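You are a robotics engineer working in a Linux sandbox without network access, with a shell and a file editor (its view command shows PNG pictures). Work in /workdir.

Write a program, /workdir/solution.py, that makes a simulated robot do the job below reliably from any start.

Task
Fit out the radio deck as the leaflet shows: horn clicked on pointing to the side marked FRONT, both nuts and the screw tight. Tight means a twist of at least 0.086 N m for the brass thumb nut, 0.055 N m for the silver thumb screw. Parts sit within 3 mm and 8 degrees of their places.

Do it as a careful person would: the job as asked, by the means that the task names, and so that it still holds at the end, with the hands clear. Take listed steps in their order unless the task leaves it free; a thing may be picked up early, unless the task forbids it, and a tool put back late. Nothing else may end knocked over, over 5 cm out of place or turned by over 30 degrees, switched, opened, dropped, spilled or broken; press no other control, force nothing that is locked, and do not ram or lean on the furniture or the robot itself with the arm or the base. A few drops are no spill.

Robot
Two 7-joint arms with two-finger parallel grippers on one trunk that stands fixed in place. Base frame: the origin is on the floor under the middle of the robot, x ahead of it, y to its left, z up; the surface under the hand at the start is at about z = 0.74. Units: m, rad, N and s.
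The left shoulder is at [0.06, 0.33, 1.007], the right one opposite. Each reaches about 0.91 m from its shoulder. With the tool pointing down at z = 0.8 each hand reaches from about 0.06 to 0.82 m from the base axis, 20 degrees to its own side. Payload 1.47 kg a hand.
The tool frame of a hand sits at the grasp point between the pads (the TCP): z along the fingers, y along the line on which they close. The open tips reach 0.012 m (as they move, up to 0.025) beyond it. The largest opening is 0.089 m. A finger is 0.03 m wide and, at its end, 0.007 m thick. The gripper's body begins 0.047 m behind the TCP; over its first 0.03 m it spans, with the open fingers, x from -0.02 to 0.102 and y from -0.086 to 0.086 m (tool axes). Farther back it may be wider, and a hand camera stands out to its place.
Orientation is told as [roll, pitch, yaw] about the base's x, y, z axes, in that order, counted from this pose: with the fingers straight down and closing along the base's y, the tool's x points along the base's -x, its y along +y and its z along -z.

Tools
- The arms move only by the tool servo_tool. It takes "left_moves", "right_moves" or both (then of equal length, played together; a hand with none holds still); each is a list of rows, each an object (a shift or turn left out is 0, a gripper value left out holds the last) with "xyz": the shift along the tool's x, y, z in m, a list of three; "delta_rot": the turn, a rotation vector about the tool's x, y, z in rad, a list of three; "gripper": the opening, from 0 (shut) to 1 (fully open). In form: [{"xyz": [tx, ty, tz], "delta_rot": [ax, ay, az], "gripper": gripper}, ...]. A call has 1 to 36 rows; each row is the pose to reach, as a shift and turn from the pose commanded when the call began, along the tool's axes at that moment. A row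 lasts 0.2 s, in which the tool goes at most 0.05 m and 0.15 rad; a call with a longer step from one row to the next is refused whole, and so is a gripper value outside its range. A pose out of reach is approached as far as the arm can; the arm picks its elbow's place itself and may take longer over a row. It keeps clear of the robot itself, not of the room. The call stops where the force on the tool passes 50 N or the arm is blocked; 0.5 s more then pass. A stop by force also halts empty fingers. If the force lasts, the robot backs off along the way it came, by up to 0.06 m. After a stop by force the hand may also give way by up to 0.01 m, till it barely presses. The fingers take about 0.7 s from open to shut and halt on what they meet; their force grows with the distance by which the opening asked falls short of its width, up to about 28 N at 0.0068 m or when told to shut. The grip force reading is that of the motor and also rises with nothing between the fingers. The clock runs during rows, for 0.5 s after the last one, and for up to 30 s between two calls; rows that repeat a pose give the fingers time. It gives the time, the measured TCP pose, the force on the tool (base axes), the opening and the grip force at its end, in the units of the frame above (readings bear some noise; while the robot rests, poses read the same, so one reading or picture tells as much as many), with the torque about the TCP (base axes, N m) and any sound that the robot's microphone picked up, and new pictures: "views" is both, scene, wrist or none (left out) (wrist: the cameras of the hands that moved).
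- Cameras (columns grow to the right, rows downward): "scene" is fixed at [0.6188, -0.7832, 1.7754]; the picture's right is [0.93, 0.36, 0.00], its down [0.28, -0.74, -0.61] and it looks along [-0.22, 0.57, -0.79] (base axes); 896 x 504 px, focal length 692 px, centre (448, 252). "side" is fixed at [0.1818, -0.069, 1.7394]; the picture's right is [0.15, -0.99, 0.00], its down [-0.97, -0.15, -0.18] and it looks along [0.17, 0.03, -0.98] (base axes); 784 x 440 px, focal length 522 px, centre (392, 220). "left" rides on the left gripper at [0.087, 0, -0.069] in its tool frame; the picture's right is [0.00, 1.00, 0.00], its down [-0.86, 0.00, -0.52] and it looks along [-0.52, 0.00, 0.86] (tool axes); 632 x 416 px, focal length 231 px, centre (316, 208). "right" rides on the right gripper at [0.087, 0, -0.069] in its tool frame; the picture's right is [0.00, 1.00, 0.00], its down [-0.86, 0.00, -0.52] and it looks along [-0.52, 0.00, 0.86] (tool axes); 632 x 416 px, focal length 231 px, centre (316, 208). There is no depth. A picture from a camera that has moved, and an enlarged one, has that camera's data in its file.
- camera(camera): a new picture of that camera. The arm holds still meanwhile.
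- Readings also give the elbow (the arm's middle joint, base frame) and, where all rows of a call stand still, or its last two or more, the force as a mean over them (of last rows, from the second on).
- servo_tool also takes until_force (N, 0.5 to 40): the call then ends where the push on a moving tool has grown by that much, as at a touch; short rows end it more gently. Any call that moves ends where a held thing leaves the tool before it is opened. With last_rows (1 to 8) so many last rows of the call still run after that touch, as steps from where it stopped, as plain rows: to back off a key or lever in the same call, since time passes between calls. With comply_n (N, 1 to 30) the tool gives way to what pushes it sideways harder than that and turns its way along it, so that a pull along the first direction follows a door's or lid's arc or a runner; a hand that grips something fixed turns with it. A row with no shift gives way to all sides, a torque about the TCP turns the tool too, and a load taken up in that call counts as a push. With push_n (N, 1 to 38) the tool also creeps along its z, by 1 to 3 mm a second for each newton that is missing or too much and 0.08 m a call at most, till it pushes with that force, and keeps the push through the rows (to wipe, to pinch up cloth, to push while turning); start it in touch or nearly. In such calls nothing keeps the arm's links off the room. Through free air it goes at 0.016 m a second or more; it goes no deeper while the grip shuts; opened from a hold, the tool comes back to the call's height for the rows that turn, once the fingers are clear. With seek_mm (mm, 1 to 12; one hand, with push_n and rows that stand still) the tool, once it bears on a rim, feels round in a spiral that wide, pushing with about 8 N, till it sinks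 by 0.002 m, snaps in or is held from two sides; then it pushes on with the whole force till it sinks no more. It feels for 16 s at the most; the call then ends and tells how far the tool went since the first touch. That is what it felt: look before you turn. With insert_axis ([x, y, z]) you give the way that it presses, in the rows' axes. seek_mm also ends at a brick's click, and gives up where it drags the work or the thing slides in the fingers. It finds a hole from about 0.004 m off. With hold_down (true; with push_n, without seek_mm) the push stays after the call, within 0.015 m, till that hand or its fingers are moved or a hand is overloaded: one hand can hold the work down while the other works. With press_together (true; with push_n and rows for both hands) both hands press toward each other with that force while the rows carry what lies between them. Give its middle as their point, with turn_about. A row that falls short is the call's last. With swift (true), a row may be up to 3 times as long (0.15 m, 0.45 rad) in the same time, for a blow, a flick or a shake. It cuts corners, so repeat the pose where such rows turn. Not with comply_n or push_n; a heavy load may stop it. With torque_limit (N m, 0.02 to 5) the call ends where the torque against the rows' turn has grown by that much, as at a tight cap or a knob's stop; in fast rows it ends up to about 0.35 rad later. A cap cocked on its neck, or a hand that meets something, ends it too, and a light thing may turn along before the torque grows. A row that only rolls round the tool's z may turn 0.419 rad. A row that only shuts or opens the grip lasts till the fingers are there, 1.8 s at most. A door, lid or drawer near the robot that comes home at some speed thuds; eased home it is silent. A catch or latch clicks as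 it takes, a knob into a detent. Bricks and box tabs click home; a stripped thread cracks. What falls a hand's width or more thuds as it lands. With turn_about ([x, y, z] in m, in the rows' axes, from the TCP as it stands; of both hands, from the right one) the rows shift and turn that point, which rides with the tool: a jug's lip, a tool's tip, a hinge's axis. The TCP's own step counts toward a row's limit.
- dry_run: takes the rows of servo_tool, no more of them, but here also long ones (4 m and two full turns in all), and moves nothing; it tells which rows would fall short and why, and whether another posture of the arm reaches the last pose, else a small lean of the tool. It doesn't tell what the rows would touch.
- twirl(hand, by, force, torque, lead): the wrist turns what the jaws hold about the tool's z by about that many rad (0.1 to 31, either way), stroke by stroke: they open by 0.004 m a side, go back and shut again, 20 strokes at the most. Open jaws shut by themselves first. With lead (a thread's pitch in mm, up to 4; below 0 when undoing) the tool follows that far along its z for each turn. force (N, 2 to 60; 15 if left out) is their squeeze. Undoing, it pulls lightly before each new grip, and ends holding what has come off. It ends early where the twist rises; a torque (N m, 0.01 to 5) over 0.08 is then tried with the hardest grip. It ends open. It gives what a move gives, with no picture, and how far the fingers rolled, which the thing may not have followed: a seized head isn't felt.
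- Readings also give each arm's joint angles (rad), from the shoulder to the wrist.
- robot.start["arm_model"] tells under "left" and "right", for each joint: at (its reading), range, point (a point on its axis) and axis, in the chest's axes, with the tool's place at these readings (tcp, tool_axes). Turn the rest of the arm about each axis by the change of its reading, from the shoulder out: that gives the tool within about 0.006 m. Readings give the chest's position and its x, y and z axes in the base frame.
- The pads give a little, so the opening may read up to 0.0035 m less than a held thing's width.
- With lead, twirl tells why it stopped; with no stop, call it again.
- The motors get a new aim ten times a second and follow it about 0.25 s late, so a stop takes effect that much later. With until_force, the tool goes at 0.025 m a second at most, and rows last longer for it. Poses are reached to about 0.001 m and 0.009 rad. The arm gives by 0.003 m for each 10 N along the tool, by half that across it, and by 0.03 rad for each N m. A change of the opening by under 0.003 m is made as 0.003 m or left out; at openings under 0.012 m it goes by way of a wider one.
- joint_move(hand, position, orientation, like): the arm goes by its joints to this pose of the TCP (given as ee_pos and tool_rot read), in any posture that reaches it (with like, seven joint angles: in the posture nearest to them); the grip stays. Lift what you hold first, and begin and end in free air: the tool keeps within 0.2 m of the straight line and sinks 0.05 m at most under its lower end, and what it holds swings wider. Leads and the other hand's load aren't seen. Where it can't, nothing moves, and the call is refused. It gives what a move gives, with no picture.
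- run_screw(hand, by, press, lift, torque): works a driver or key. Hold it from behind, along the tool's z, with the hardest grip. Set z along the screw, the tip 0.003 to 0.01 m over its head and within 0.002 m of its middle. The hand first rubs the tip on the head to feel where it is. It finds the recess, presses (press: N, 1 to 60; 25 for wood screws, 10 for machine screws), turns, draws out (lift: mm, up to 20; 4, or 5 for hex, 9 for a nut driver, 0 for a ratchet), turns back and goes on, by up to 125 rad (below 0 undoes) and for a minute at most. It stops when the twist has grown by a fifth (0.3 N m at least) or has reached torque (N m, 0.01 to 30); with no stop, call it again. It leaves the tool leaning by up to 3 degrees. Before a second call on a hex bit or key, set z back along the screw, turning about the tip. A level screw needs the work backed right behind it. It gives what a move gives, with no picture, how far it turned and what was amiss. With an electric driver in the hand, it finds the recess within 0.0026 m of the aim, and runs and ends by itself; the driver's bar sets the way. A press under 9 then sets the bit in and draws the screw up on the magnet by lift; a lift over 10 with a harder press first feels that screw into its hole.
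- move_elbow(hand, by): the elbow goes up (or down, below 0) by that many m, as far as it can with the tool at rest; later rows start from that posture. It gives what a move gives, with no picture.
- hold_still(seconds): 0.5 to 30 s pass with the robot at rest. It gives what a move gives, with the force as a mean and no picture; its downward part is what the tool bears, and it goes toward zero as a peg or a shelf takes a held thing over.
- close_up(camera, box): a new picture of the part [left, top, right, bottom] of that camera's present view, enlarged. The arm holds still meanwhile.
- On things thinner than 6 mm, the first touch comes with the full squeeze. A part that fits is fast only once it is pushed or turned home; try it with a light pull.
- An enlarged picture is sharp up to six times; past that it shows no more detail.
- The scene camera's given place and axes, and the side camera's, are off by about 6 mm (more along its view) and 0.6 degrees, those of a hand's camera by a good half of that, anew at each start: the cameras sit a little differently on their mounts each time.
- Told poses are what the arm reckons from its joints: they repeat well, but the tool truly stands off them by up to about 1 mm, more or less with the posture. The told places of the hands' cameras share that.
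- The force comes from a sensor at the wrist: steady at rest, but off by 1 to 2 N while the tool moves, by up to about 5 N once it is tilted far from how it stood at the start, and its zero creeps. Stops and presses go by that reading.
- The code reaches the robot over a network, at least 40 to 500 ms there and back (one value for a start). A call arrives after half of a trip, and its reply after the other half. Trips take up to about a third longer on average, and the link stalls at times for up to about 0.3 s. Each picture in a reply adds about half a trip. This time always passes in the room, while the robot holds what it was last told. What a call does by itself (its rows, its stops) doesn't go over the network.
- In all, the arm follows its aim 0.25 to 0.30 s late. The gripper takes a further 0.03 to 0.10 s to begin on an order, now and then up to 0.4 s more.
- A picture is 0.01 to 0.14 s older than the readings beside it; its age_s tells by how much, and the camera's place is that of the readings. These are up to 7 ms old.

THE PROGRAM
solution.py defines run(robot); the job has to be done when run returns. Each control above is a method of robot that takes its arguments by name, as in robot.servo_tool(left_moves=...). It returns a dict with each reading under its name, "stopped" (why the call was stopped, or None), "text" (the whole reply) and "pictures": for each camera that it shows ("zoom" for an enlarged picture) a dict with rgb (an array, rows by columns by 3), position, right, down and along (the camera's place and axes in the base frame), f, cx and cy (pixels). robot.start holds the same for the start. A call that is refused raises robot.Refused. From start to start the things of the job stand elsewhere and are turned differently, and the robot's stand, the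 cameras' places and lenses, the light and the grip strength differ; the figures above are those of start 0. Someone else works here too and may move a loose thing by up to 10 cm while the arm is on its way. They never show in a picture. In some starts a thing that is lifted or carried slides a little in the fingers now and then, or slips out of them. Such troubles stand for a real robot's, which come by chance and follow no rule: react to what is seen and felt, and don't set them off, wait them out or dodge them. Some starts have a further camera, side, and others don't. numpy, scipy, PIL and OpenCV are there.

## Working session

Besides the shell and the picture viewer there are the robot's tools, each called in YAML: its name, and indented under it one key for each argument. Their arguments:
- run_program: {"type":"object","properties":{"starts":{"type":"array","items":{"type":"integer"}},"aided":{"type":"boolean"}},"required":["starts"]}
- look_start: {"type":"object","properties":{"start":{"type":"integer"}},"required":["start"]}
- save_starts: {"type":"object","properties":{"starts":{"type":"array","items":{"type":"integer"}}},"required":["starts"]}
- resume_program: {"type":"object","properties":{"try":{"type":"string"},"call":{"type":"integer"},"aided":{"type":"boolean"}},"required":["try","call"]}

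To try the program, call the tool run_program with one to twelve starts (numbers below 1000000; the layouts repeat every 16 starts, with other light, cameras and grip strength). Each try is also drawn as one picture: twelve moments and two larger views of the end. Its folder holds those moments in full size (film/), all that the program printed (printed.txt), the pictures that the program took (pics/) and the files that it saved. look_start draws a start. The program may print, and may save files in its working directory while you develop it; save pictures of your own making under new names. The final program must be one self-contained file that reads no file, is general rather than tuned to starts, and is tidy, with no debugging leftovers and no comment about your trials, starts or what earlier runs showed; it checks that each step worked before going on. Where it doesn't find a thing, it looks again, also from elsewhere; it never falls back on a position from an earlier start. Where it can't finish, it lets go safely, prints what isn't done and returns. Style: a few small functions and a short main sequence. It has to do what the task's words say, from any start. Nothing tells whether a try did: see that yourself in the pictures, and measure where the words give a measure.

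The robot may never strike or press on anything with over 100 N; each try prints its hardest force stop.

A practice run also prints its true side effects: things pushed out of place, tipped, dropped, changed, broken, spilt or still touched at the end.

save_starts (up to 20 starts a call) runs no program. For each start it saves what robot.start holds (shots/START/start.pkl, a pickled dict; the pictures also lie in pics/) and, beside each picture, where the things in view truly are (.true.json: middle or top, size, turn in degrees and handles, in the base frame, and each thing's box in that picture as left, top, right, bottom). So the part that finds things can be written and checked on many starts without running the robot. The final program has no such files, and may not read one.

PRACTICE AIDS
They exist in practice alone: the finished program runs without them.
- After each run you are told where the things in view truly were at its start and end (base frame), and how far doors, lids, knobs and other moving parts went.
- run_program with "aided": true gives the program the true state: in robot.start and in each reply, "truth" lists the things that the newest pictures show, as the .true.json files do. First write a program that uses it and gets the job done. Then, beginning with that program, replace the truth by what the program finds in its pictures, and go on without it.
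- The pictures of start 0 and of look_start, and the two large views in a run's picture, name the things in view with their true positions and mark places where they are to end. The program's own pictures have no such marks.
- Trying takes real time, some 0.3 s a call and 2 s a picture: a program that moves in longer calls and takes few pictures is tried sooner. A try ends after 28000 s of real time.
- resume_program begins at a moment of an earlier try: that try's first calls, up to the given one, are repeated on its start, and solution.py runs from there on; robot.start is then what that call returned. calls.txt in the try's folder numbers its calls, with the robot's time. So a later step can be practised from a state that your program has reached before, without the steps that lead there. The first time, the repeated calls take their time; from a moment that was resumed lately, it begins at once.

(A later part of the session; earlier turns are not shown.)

```bash
cd /workdir && ls && wc -l src/*.py && cat mk.sh && ls runs | tail -20
```

```text
__pycache__
mk.sh
mont.py
pics
runs
shots
show.py
show2.py
solution.py
src
start0
v
x
   82 src/a_geom.py
  104 src/b_shape.py
  140 src/c_models.py
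  144 src/d_fit.py
  180 src/e_hand.py
  237 src/f_plan.py
   69 src/g_move.py
   74 src/h_see.py
  183 src/i_find.py
  247 src/j_carry.py
  203 src/k_fit.py
 1663 total
#!/bin/bash
cd /workdir; cat src/*.py x/devlog.py "$@" > solution.py; python -m py_compile solution.py
045_start50
045_start51
045_start52
045_start53
045_start54
045_start55
045_start56
045_start57
045_start58
045_start59
045_start60
045_start61
046_start0
046_start1
046_start10
046_start2
046_start3
046_start5
046_start6
046_start8
```

```bash
cd /workdir && cat src/a_geom.py src/b_shape.py src/c_models.py
```

```text
"""Fits out the radio deck: servo, clamp, two nuts, horn, screw and pack, in the leaflet's order."""
from contextlib import suppress
from itertools import product

import cv2
import numpy as np
from scipy import ndimage
from scipy.spatial.transform import Rotation

MM = 0.001
X, Y, UP = np.eye(3)


# ---------------------------------------------------------------- poses (4 x 4 matrices)

def pose(at=(0, 0, 0), turn=(0, 0, 0)):
    T = np.eye(4)
    T[:3, :3] = Rotation.from_rotvec(turn).as_matrix()
    T[:3, 3] = at
    return T


def flat(x, y, z, yaw):
    return pose((x, y, z), (0, 0, yaw))


def inv(T):
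    return np.linalg.inv(T)


def apply(T, points):
    return np.asarray(points, float) @ T[:3, :3].T + T[:3, 3]


def dot(a, b):
    return (a * b).sum(-1)


def turn_of(T):
    return Rotation.from_matrix(T[:3, :3]).as_rotvec()


def yaw_of(T):
    return np.arctan2(T[1, 0] - T[0, 1], T[0, 0] + T[1, 1])


def angle(a, b):
    return np.arccos(np.clip(dot(a, b), -1, 1))


def swing(a, b):
    """The rotation vector that takes direction a to direction b by the nearest way."""
    axis = np.cross(a, b)
    return angle(a, b) * unit(axis if norm(axis) > 1e-9 else np.cross(a, np.roll(a, 1)))


def wrap(a):
    return (a + np.pi) % (2 * np.pi) - np.pi


def norm(v):
    return np.linalg.norm(v, axis=-1)


def unit(v):
    return v / (norm(v)[..., None] + 1e-12)


def raised(T, by):
    return pose(by * UP) @ T


def turned(T, turn, about):
    """T turned by a rotation vector of the base frame about a point."""
    return pose(about, turn) @ pose(-np.asarray(about)) @ T


def between(a, b, step):
    """Poses from a (left out) to b by the nearest way, at most step apart."""
    by = inv(a) @ b
    n = int(max(norm(by[:3, 3]) / step, norm(turn_of(by)) / 0.13)) + 1
    return [a @ pose(t * by[:3, 3], t * turn_of(by)) for t in np.arange(1, n + 1) / n]


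# ---------------------------------------------------------------- shapes (drawn in mm)

class Shape:
    """Edges and coloured marks to look for in pictures, and the convex solids that can hide them."""

    def __init__(self, spacing):
        self.spacing = spacing
        self.points, self.tangents = np.zeros((0, 3)), np.zeros((0, 3))
        self.solids, self.rounds, self.marks = [], [], {}

    def add(self, points, tangents):
        self.points = np.vstack([self.points, points * MM])
        self.tangents = np.vstack([self.tangents, tangents])

    def mark(self, colour, *groups):
        self.marks[colour] = np.vstack(groups) * MM

    def count(self, length, least):
        return max(least, int(length / self.spacing))

    def line(self, a, b):
        a, b = np.array(a, float), np.array(b, float)
        n = self.count(norm(b - a), 1)
        self.add(a + np.outer((np.arange(n) + 1) / (n + 1), b - a), np.tile(unit(b - a), (n, 1)))

    def path(self, corners, z):
        for a, b in zip(corners[:-1], corners[1:]):
            self.line((*a, z), (*b, z))

    def outline(self, corners, z):
        self.path([*corners, corners[0]], z)

    def ring(self, x, y, r, z):
        count = self.count(2 * np.pi * r, 16)
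        self.add(circle(x, y, r, z, count), np.cross(UP, circle(0, 0, 1, 0, count)))

    def solid(self, corners, z0, z1):
        sides = unit(np.roll(corners, -1, 0) - corners)
        out = np.c_[sides[:, 1], -sides[:, 0]]
        planes = np.c_[out, 0 * out[:, 0], (out * corners).sum(1) * MM]
        self.solids.append(np.vstack([planes, [0, 0, 1, z1 * MM], [0, 0, -1, -z0 * MM]]))

    def prism(self, corners, z0, z1, foot=True):
        corners = np.array(corners, float)
        self.solid(corners, z0, z1)
        self.outline(corners, z1)
        if foot:
            self.outline(corners, z0)
        for c in corners:
            self.line((*c, z0), (*c, z1))

    def box(self, x0, x1, y0, y1, z0, z1, foot=True):
        self.prism(rectangle(x0, x1, y0, y1), z0, z1, foot)

    def cylinder(self, x, y, r, z0, z1, foot=True, top=True):
        self.solid(circle(x, y, r, 0, 20)[:, :2], z0, z1)
        self.rounds.append((x * MM, y * MM, r * MM, np.linspace(z0, z1, self.count(z1 - z0, 2) + 2)[1:-1] * MM))
        for z in [z0] * foot + [z1] * top:
            self.ring(x, y, r, z)

    def edges(self, eye):
        """All edge points and their directions, with the contours of round parts as seen from eye."""
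        points, tangents = [self.points], [self.tangents]
        for x, y, r, zs in self.rounds:
            away = np.arctan2(eye[1] - y, eye[0] - x)
            half = np.arccos(min(1.0, r / np.hypot(eye[1] - y, eye[0] - x)))
            for a in (away - half, away + half):
                points.append(np.c_[x + r * np.cos(a) + 0 * zs, y + r * np.sin(a) + 0 * zs, zs])
                tangents.append(np.tile(UP, (len(zs), 1)))
        return np.vstack(points), np.vstack(tangents)

    def depth(self, eye, points, grow=-0.06 * MM):
        """How far along the way from each point to eye (0 to 1) the last solid is left; 0 if none is met."""
        depth = np.zeros(len(points))
        for planes in self.solids:
            gap = planes[:, 3] + grow - points @ planes[:, :3].T
            rate = (eye - points) @ planes[:, :3].T
            t = gap / np.where(abs(rate) < 1e-12, 1e-12, rate)
            enter = np.where(rate <= -1e-12, t, 0).max(1).clip(0)
            leave = np.where(rate > -1e-12, t, 1).min(1)
            depth = np.maximum(depth, leave * (enter < leave))
        return depth


def circle(x, y, r, z, count=12):
    a = np.linspace(0, 2 * np.pi, count, endpoint=False)
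    return np.c_[x + r * np.cos(a), y + r * np.sin(a), z + 0 * a]


def grid(xs, ys, zs):
    return np.stack(np.meshgrid(xs, ys, zs), -1).reshape(-1, 3)


def rectangle(x0, x1, y0, y1):
    return np.array([(x0, y0), (x1, y0), (x1, y1), (x0, y1)], float)


def rounded(half, y0, y1, r=3.0):
    a = np.radians([0, 30, 60, 90])
    arc = r * np.c_[np.cos(a), np.sin(a)]
    return np.vstack([(half - r, y0 + r) + arc[:, ::-1] * (1, -1), (half - r, y1 - r) + arc,
                      (r - half, y1 - r) + arc[:, ::-1] * (-1, 1), (r - half, y0 + r) - arc])


def deck_shape():
    """x runs from the servo's well to the tray; FRONT is on the side of -y."""
    s = Shape(1.3)
    s.box(-100, 100, -40, 40, 2, 11.1, foot=False)
    s.box(-96.1, 94.1, -29.9, 29.9, 11.1, 14.2, foot=False)
    s.outline(rectangle(-70.7, -25.7, -39.7, -30.7), 11.2)
    s.box(-9.2, -6.8, -26.7, 26.7, 14.3, 28.5, foot=False)
    s.box(91.7, 94.1, -26.7, 26.7, 14.3, 28.5, foot=False)
    s.solid(rectangle(-6.8, 91.7, -24.3, 24.3), 14.3, 17.8)
    for d in (-1, 1):
        s.box(*sorted((-48 + d * 21.1, -48 + d * 28.4)), -13.55, 13.55, 14.3, 42, foot=False)
        s.box(*sorted((-48 + d * 28.4, -48 + d * 41.15)), -13.55, 13.55, 14.3, 44.2, foot=False)
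        s.box(-69.1, -26.9, *sorted((d * 11.85, d * 13.55)), 14.3, 30, foot=False)
        s.box(-9.2, 94.1, *sorted((d * 24.3, d * 26.7)), 14.3, 28.5, foot=False)
        s.cylinder(-48 + d * 35, 0, 2.08, 44.2, 55, foot=False, top=False)
        s.ring(-91.3, d * 26.1, 0.95, 16.5)
        s.ring(-17.9, d * 26.1, 0.95, 16.5)
    return s


def servo_shape():
    s = Shape(0.9)
    s.box(-20.1, 20.1, -9.85, 9.85, 0.3, 37.5)
    s.cylinder(-10, 0, 6.9, 37.5, 39.4, foot=False)
    s.cylinder(-10, 0, 2.8, 39.4, 44.2, foot=False)
    s.ring(-10, 0, 1.3, 44.2)
    s.solid(circle(0, 0, 3.2, 0)[:, :2], 37.5, 44.2)  # the fingers must keep out of here
    s.outline(rectangle(-20.1, 20.1, -9.85, 9.85), 6.7)
    s.outline(rectangle(-20.1, 20.1, -9.85, 9.85), 24.8)
    for d in (-1, 1):
        s.box(*sorted((d * 20.1, d * 27.35)), -9.3, 9.3, 26.3, 28.5)
        s.ring(d * 24.07, -5, 2.25, 28.7)
        s.ring(d * 24.07, 5, 2.25, 28.7)
    s.mark("grey", grid([0, 8, 16], [-6, 0, 6], [0.3, 37.5]), grid([-14, 0, 14], [-9.85, 9.85], [31, 35]))
    s.mark("yellow", circle(-10, 0, 2.1, 44.2), circle(-10, 0, 2.8, 42))
    return s


def clamp_shape():
    s = Shape(1.0)
    for d in (-1, 1):
        s.solid(rectangle(*sorted((d * 20.9, d * 42.1)), -15, 15), 0.15, 4.85)
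        s.solid(rectangle(-42.1, 42.1, *sorted((d * 10.57, d * 15))), 0.15, 4.85)
        for z in (0.15, 4.85):
            s.ring(d * 35.1, 0, 2.58, z)
    for z in (0.15, 4.85):
        s.outline(rectangle(-42.1, 42.1, -15, 15), z)
        s.outline(rectangle(-20.9, 20.9, -10.57, 10.57), z)
    s.mark("blue", grid([-38, -27, 27, 38], [-10, 10], [0.15, 4.85]), grid([-10, 10], [-12.8, 12.8], [0.15, 4.85]))
    return s


def nut_shape():
    s = Shape(0.5)
    s.cylinder(0, 0, 7.02, 0, 9)
    s.ring(0, 0, 2.17, 0)
    s.ring(0, 0, 2.17, 9)
    s.mark("yellow", circle(0, 0, 4.6, 0), circle(0, 0, 4.6, 9), circle(0, 0, 7.02, 4.5))
    return s


def horn_shape():
    s = Shape(0.6)
    s.cylinder(0, 0, 7.05, 0.2, 7.5)
    s.prism([(-3.5, -28.8), (3.5, -28.8), (5.28, -3), (-5.28, -3)], 2.4, 7.3)
    s.ring(0, 0, 1.62, 7.5)
    s.ring(0, -19.04, 1.45, 7.3)
    s.ring(0, -24.57, 1.45, 7.3)
    s.mark("red", circle(0, 0, 5.3, 7.5), circle(0, 0, 7.05, 4), grid([-2.7, 2.7], [-10, -15, -22], [2.4, 7.3]))
    return s


def screw_shape():
    s = Shape(0.45)
    s.cylinder(0, 0, 6.3, 10.7, 18.6)
    s.cylinder(0, 0, 5.77, 18.6, 19.1, foot=False)
    s.cylinder(0, 0, 3.5, 7.5, 10.7, top=False)
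    s.cylinder(0, 0, 1.2, 0.2, 7.5, top=False)
    s.mark("grey", circle(0, 0, 4.5, 19.1), circle(0, 0, 4.9, 10.7), circle(0, 0, 6.3, 15), circle(0, 0, 1.2, 3, 6))
    return s


def pack_shape():
    s = Shape(1.3)
    s.box(-47.8, 47.8, -23.35, 23.35, 0.3, 24.5)
    s.line((-47.8, 9, 24.5), (47.8, 9, 24.5))
    s.ring(42.1, 1.8, 2.7, 24.5)
    s.ring(42.1, -13.3, 2.7, 24.5)
    along = [-40, -30, -10, 10, 30, 40]
    s.mark("yellow", grid(along, [11.5, 21], [24.5]), grid(along, [-15, 0, 15], [0.3]), grid(along, [-23.35, 23.35], [12]))
    s.mark("grey", grid(along[:-1], [-20, -12, 5], [24.5]))
    return s


def finger_shape():
    """x across the finger, y up from its tip, z outward from the face of its pad."""
    s = Shape(0.7)
    pad, plate = rounded(14.6, 1.25, 36), rounded(15.6, 0, 38)
    s.solid(pad, 0.2, 2.3)
    s.solid(plate, 2.3, 7.3)
    s.solid(rounded(8.2, 6, 50), 7.3, 14)
    for corners, z in ((pad, 0.2), (plate, 7.3)):
        s.path([(-corners[3, 0], 27), *corners[12:], *corners[:4], (corners[3, 0], 27)], z)
    s.line((14.7, 0.9, 2.3), (14.7, 0.9, 7.3))
    return s


def tip_reach(width):
    """How far the finger tips lie beyond the TCP at an opening; they swing on links of 55 mm."""
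    return np.sqrt(0.055 ** 2 - (width / 2 - 0.0089) ** 2) - 0.0304


def finger_poses(width):
    return [flat(0, 0, 0, side) @ pose((0, width / 2, tip_reach(width)), (-np.pi / 2, 0, 0)) for side in (0, np.pi)]


def board_shape():
    """The board under the deck, with the rests of the clamp and the horn, and the screw's holder."""
    s = Shape(5.0)
    s.box(-301, 301, -111, 111, -10, 0)
    s.box(-246.5, -240.5, 22.5, 68.5, 0, 8)
    s.box(-192, -186, 22.5, 68.5, 0, 8)
    s.box(-141, -129, 36.5, 42.5, 0, 2.5)
    s.cylinder(-135, 62, 2.5, 0, 3)
    s.box(138, 142, -52, -48, 0, 1.5)
    for side in (-1, 1):
        s.box(*sorted((140 + 2.4 * side, 140 + 6 * side)), -55, -45, 0, 9)
        s.box(135, 145, *sorted((2.4 * side - 50, 6 * side - 50)), 0, 9)
    return s


def holder_shape():
    s = Shape(5.0)
    s.cylinder(140, -50, 6.1, 0, 9)
    return s


DECK, BOARD, HOLDER, FINGER = deck_shape(), board_shape(), holder_shape(), finger_shape()
```

```bash
cd /workdir && cat src/d_fit.py src/e_hand.py
```

```text
# ---------------------------------------------------------------- pictures and edge fitting

class Picture:
    """An image with its lens and the pose of its camera (x right, y down, z along the view)."""

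    def __init__(self, data, frame=np.eye(4)):
        self.rgb = np.asarray(data["rgb"])
        self.f, self.centre = data["f"], np.array([data["cx"], data["cy"]]) - 0.5
        self.size = np.array(self.rgb.shape[1::-1])
        self.told = pose(data["position"])
        axes = np.array([data["right"], data["down"], data["along"]]).T
        self.told[:3, :3] = Rotation.from_matrix(axes).as_matrix()
        self.camera = self.told = frame @ self.told
        self.screens, self.fields = [], {}
        self.smooth = cv2.GaussianBlur(self.rgb.astype(np.float32), (0, 0), 0.9)

    def pixels(self, local):
        return self.f * local[..., :2] / np.maximum(local[..., 2:], 1e-3) + self.centre

    def project(self, points):
        return self.pixels(apply(inv(self.camera), points))

    def at_height(self, uv, z):
        """Where the rays through these pixels meet a level."""
        rays = np.concatenate([(uv - self.centre) / self.f, np.ones_like(uv[..., :1])], -1) @ self.camera[:3, :3].T
        return self.camera[:3, 3] + rays * (z - self.camera[2, 3]) / np.minimum(rays[..., 2:], -1e-3)

    def inside(self, uv, margin=3):
        return ((uv > margin) & (uv < self.size - 1 - margin)).all(-1)

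    def screened(self, points):
        """Which points are covered by the hand or by another known thing."""
        hidden = np.zeros(len(points), bool)
        for shape, T, grow in self.screens:
            hidden |= shape.depth(apply(inv(T), self.camera[:3, 3]), apply(inv(T), points), grow) > 0
        return hidden


def sample(image, uv):
    uv = uv.astype(np.float32)
    return cv2.remap(image, uv[..., 0], uv[..., 1], cv2.INTER_LINEAR, borderMode=cv2.BORDER_REPLICATE)


def visible_edges(shape, picture, seen):
    """The shape's edge points in view, none twice in a place, with their pixels and normals; seen is its pose in the camera."""
    eye = inv(seen)[:3, 3]
    points, tangents = shape.edges(eye)
    uv = picture.pixels(apply(seen, points))
    along = picture.pixels(apply(seen, points + 0.1 * MM * tangents)) - uv
    keep = picture.inside(uv) & (norm(along) > 0.03 * MM * picture.f / norm(eye))
    keep[keep] = (shape.depth(eye, points[keep]) == 0) & ~picture.screened(apply(picture.camera @ seen, points[keep]))
    cells = np.floor(uv[keep] * norm(eye) / (0.8 * shape.spacing * MM * picture.f)) @ (1, 4096)
    keep = np.flatnonzero(keep)[np.sort(np.unique(cells, return_index=True)[1])]
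    return points[keep], uv[keep], unit(along[keep])[:, ::-1] * (1, -1)


def nearest_edges(picture, uv, normals, reach):
    """The offset along each normal (pixels) of the likeliest edge within reach, and its contrast."""
    step = max(0.5, reach / 12)
    offsets = np.arange(-np.ceil(reach / step) - 2, np.ceil(reach / step) + 3) * step
    across = uv[:, None] + offsets[:, None] * normals[:, None]
    side = (normals[:, ::-1] * (1, -1))[:, None] * max(1.5, step)
    profile = sum(sample(picture.smooth, across + k * side) for k in (-1, 0, 1)) / 3
    slope = norm(profile[:, 2:] - profile[:, :-2]) / (2 * min(step, 1.0))
    before, peak, after = slope[:, :-2], slope[:, 1:-1], slope[:, 2:]
    worth = np.sqrt(peak) * np.exp(-0.7 * (offsets[2:-2] / reach) ** 2) * (peak >= before) * (peak > after)
    best = np.arange(len(uv)), worth.argmax(1)
    bend = np.minimum(before[best] - 2 * peak[best] + after[best], -1e-6)
    fine = np.clip(0.5 * (before[best] - after[best]) / bend, -0.5, 0.5)
    return offsets[2:-2][best[1]] + fine * step, peak[best] * (worth[best] > 0)


def edge_field(smooth, blur):
    """Per pixel, the direction of the edge as (cos, sin) of its doubled angle, faded where it is weak."""
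    gx, gy = (cv2.Sobel(smooth, cv2.CV_32F, dx, 1 - dx, scale=1 / 8) for dx in (1, 0))
    xx, yy, xy = (gx * gx).sum(2), (gy * gy).sum(2), (gx * gy).sum(2)
    return cv2.GaussianBlur(np.dstack([xx - yy, 2 * xy]) / (xx + yy + 25)[..., None], (0, 0), blur)


def doubled(normals):
    return np.c_[normals[:, 0] ** 2 - normals[:, 1] ** 2, 2 * normals[:, 0] * normals[:, 1]]


def best_slide(picture, uv, normals, reach):
    """The shift, up to reach pixels, that lays most of the points on edges of their direction, and its score."""
    step = 2 ** max(0, int(np.log2(reach / 8)))
    if step not in picture.fields:
        picture.fields[step] = edge_field(picture.smooth, 0.7 * step)
    ticks = np.arange(-int(reach / step), int(reach / step) + 1) * step
    shifts = np.stack(np.meshgrid(ticks, ticks), -1).reshape(-1, 2)
    some = slice(None, None, 1 + len(uv) // 400)
    score = (sample(picture.fields[step], uv[some] + shifts[:, None]) * doubled(normals[some])).sum(2).mean(1)
    return shifts[score.argmax()], score.max() * len(uv)


def fit_edges(views, seen_at, spread, slides, reaches=(1.5, 1.5, 1.0, 1.0, 0.7, 0.5, 0.4)):
    """Finds the unknowns x (zero at first, give or take spread) that lay shapes' edges on pictures.

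    views are pairs of shape and picture, and seen_at(x) gives each shape's pose in its camera. The shapes are
    first slid whole by up to slides, then each edge point looks for its edge within reaches (all in mm).
    Also returns, for each edge point in view, whether it was found.
    """
    spread = np.array(spread, float)
    x = np.zeros(len(spread))
    for stage, reach in enumerate([*slides, *reaches]):
        poses = seen_at(x)
        nudged = [seen_at(x + 1e-6 * e) for e in np.eye(len(x))]
        rows, misses, weights, found = [], [], [], []
        for k, (shape, picture) in enumerate(views):
            points, uv, normals = visible_edges(shape, picture, poses[k])
            if len(points) < 5:
                continue
            scale = picture.f * MM / np.median(apply(poses[k], points)[:, 2])
            if stage < len(slides):
                offset = normals @ best_slide(picture, uv, normals, reach * scale)[0]
                contrast = np.full(len(uv), 9.0)
            else:
                offset, contrast = nearest_edges(picture, uv, normals, max(1.5, reach * scale))
            rows.append(np.array([((picture.pixels(apply(n[k], points)) - uv) * normals).sum(1)
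                                  for n in nudged]).T / (1e-6 * scale))
            misses.append(offset / scale)
            weights.append(contrast ** 2 / (contrast ** 2 + 9) * min(1.0, scale / 4) ** 2)
            found.append((contrast > 2) & (abs(offset) < max(0.9, 0.3 * scale)))
        if not rows:
            return x, np.zeros(1, bool)
        J, miss, weight = np.vstack(rows), np.concatenate(misses), np.concatenate(weights)
        dx = np.zeros(len(x))
        for _ in range(6):
            w = weight / (1 + ((miss - J @ dx) / (0.3 * reach)) ** 2) / max(0.6, reach) ** 2
            dx = np.linalg.solve((J.T * w) @ J + np.diag(spread ** -2), (J.T * w) @ miss - x / spread ** 2)
        x = x + dx
    return x, np.concatenate(found)


def fit_pose(shape, picture, guess, spread, slides, axes=np.eye(3), **options):
    """A shape's pose near a guess, and which of its edges were found; spread is along and about the axes."""
    middle = apply(guess, shape.points.mean(0))

    def moved(x):
        return pose(axes @ x[:3]) @ turned(guess, axes @ x[3:], middle)
    x, found = fit_edges([(shape, picture)], lambda x: [inv(picture.camera) @ moved(x)], spread, slides, **options)
    return moved(x), found


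# ---------------------------------------------------------------- one arm with its gripper and camera

FULL_OPENING = 0.0887
GIVE = 0.0005  # m for each N of push
DOWN = pose(turn=(0, np.pi, 0))
UPPER_ARM, FOREARM, WRIST_OFFSET, WRIST_TO_TCP = 0.2977, 0.3511, 0.076, 0.247


class Trouble(Exception):
    """A step did not work; the message says what was seen or felt."""


class Hand:
    """Its poses are in the world, which is the deck's frame once the deck is found; base is the robot's pose there."""

    def __init__(self, robot, side):
        self.robot, self.side, self.reply = robot, side, robot.start
        self.sign = 1 if side == "left" else -1
        self.base, self.fix, self.drift = np.eye(4), np.eye(4), np.zeros(3)
        self.root = np.add(robot.start["chest position"], robot.start["arm_model"][side]["point"][0])
        self.tool = self.read_pose()
        picture = Picture(robot.start["pictures"][side])
        self.lens = picture.f, picture.centre, picture.size
        self.mount = inv(self.tool) @ picture.told
        self.parked, self.gripped = False, 0

    def read(self, name):
        return np.array(self.reply[f"{self.side}_{name}"], float)

    def read_pose(self):
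        turn = Rotation.from_euler("xyz", self.read("tool_rot")).as_rotvec()
        return self.base @ pose(self.read("ee_pos") + self.drift, turn) @ DOWN

    @property
    def width(self):
        return float(self.read("grip_width"))

    @property
    def shoulder(self):
        return apply(self.base, self.root)

    def anchor(self, deck):
        """Moves the world's origin to where this hand's camera saw the deck."""
        self.base, self.tool = inv(deck) @ self.base, inv(deck) @ self.tool

    def posture(self, at, axis):
        """With the elbow up: the span from shoulder to wrist, the wrist's bend, and where its roll is zero."""
        top = at - WRIST_TO_TCP * axis - self.shoulder
        forearm = unit(top)
        for _ in range(4):
            zero = unit(forearm - dot(forearm, axis)[..., None] * axis)
            wrist = top - WRIST_OFFSET * zero
            span, out = norm(wrist), unit(wrist)
            cosine = (FOREARM ** 2 + span ** 2 - UPPER_ARM ** 2) / (2 * FOREARM * span)
            droop = 0.22 + np.arccos(np.clip(cosine, -1, 1))[..., None]
            forearm = np.cos(droop) * out - np.sin(droop) * unit(UP - out[..., 2:] * out)
        return span, angle(forearm, axis), zero

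    def roll(self, T):
        zero = self.posture(T[..., :3, 3], T[..., :3, 2])[2]
        return np.arctan2(dot(T[..., :3, 1], zero), dot(T[..., :3, 0], zero))

    def rolled(self, at, axis, roll):
        """The tool pose at a place, pointing along axis, with the last joint at about that angle."""
        zero = self.posture(at, axis)[2]
        x = np.cos(roll) * zero - np.sin(roll) * np.cross(axis, zero)
        T = pose(at)
        T[:3, :3] = np.c_[x, np.cross(axis, x), axis]
        return T

    def present_roll(self):
        joint = self.sign * self.read("joint angles")[6]
        return joint + wrap(self.roll(self.tool) - joint)

    def strain(self, T):
        """How awkward tool poses are for this arm; infinite where they are out of reach."""
        span, bend, _ = self.posture(T[..., :3, 3], T[..., :3, 2])
        roll = abs(self.roll(T))
        across = -self.sign * apply(inv(self.base), T[..., :3, 3] - WRIST_TO_TCP * T[..., :3, 2])[..., 1]
        beyond = np.maximum(0, [40 * (span - 0.615), 4 * (0.28 - span), 2 * (roll - 2.3), 2 * (0.8 - bend),
                                2 * (bend - 2.0), 3 * across]).sum(0)
        within = (0.2 < span) & (span < 0.641) & (0.5 < bend) & (bend < 2.5) & (roll < 2.8) & (across < 0.25)
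        return np.where(within, 0.5 * span + 0.02 * roll + beyond, np.inf)

    def call(self, control, **arguments):
        """Any control other than rows that moves this arm."""
        self.reply = getattr(self.robot, control)(hand=self.side, **arguments)
        self.tool = self.read_pose()
        return self.reply

    def is_at(self, T):
        told = self.read_pose()
        return norm(T[:3, 3] - told[:3, 3]) < 3.5 * MM and norm(turn_of(inv(T) @ told)) < 0.03

    def raise_elbow(self):
        """The elbow wanders sideways on long moves; it goes back up once it leans over."""
        out = unit(self.tool[:3, 3] - WRIST_TO_TCP * self.tool[:3, 2] - self.shoulder)
        elbow = apply(self.base, self.read("elbow")) - self.shoulder
        if abs(elbow @ unit(np.cross(out, UP))) > 0.07:
            self.call("move_elbow", by=0.3)

    def follow(self, poses, opening=None, **options):
        """Goes through tool poses, one to a row. Tells whether it got through without a stop."""
        while poses:
            poses = between(self.tool, poses[0], 0.04)[:-1] + poses
            steps = [inv(self.tool) @ T for T in poses[:36]]
            rows = [{"xyz": T[:3, 3].tolist(), "delta_rot": turn_of(T).tolist()} for T in steps]
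            if opening is not None:
                rows[0]["gripper"] = float(min(1, opening / FULL_OPENING))
            self.reply = self.robot.servo_tool(**{f"{self.side}_moves": rows}, **options)
            aim, poses = poses[len(steps) - 1], poses[36:]
            there = self.is_at(aim) and not self.reply["stopped"] and "push_n" not in options
            self.tool = aim if there else self.read_pose()
            if self.width < self.gripped - 3 * MM:
                self.gripped = 0
                raise Trouble("it slipped in the fingers")
            if self.reply["stopped"]:
                return False
        return True

    def leg(self, goal):
        """Poses from here straight to goal, with the last joint kept within its range and the wrist kept bent."""
        a, first, last = self.tool, self.present_roll(), self.roll(goal)
        shift, lean = goal[:3, 3] - a[:3, 3], goal[:3, 2] - a[:3, 2]
        t = np.linspace(0, 1, int(max(norm(shift) / 0.02, abs(last - first) / 0.09, norm(lean) / 0.05)) + 2)[:, None]
        places, inward = a[:3, 3] + t * shift, unit((self.shoulder - goal[:3, 3]) * (1, 1, 0))
        for bow in (0, 0.2, 0.4, 0.6):
            axes = unit(a[:3, 2] + t * lean + 4 * t * (1 - t) * bow * inward)
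            bends = self.posture(places, axes)[1]
            if bends.min() > min(0.6, bends[0], bends[-1]) - 0.05:
                break
        return [self.rolled(*each) for each in zip(places, axes, first + t[:, 0] * (last - first))]

    def jump(self, goal):
        """Goes to a pose by the joints, into the usual posture."""
        T = inv(self.base) @ goal @ inv(DOWN)
        self.call("joint_move", position=(T[:3, 3] - self.drift).tolist(),
                  orientation=Rotation.from_matrix(T[:3, :3]).as_euler("xyz").tolist(),
                  like=[0.5, 0.2, 0.1, 2.2, 0, 0.9, float(self.sign * self.roll(goal))])

    def straight(self, goal, step=0.02, **options):
        return self.follow(between(self.tool, goal, step), **options)

    def press(self, force, rows=10, **feel):
        """Pushes straight down with a force, then takes the strain off the arm again."""
        if self.follow([self.tool] * rows, push_n=force, insert_axis=(-self.tool[2, :3]).tolist(), **feel):
            text = self.reply["text"]
            self.follow([raised(self.tool, GIVE * force)] * 2)
            self.tool = self.read_pose()
            return text
        return self.reply["text"]

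    def twist(self, by, opening, **options):
        """Sets the fingers, then turns the last joint alone."""
        turns = np.linspace(0, by, int(abs(by) / 0.2) + 2)
        return self.follow([self.tool @ flat(0, 0, 0, a) for a in turns], opening, **options)

    def grip(self, opening):
        self.follow([self.tool] * 3, opening=opening)

    def picture(self, point=None, radius=None):
        """The camera's whole view, or a close-up of a ball round a point. It also tells the tool's exact pose."""
        if point is None:
            data = self.robot.camera(camera=self.side)["pictures"][self.side]
        else:
            f, centre, size = self.lens
            local = apply(inv(self.tool @ self.mount @ self.fix), point)
            depth = max(local[2], 0.03)
            half = size / 2 * np.clip(2 * f * radius * norm(local) / depth ** 2 / size[1], 1 / 6, 1)
            middle = np.clip(f * local[:2] / depth + centre, half, size - half)
            box = np.r_[middle - half, middle + half].round().astype(int).tolist()
            data = self.robot.close_up(camera=self.side, box=box)["pictures"]["zoom"]
        picture = Picture(data, self.base)
        self.tool = picture.told @ inv(self.mount)
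        self.drift = apply(inv(self.base), self.tool[:3, 3]) - self.read("ee_pos")
        picture.camera = picture.told @ self.fix
        picture.screens = [(FINGER, self.tool @ T, 0.8 * MM) for T in finger_poses(self.width)]
        return picture
```

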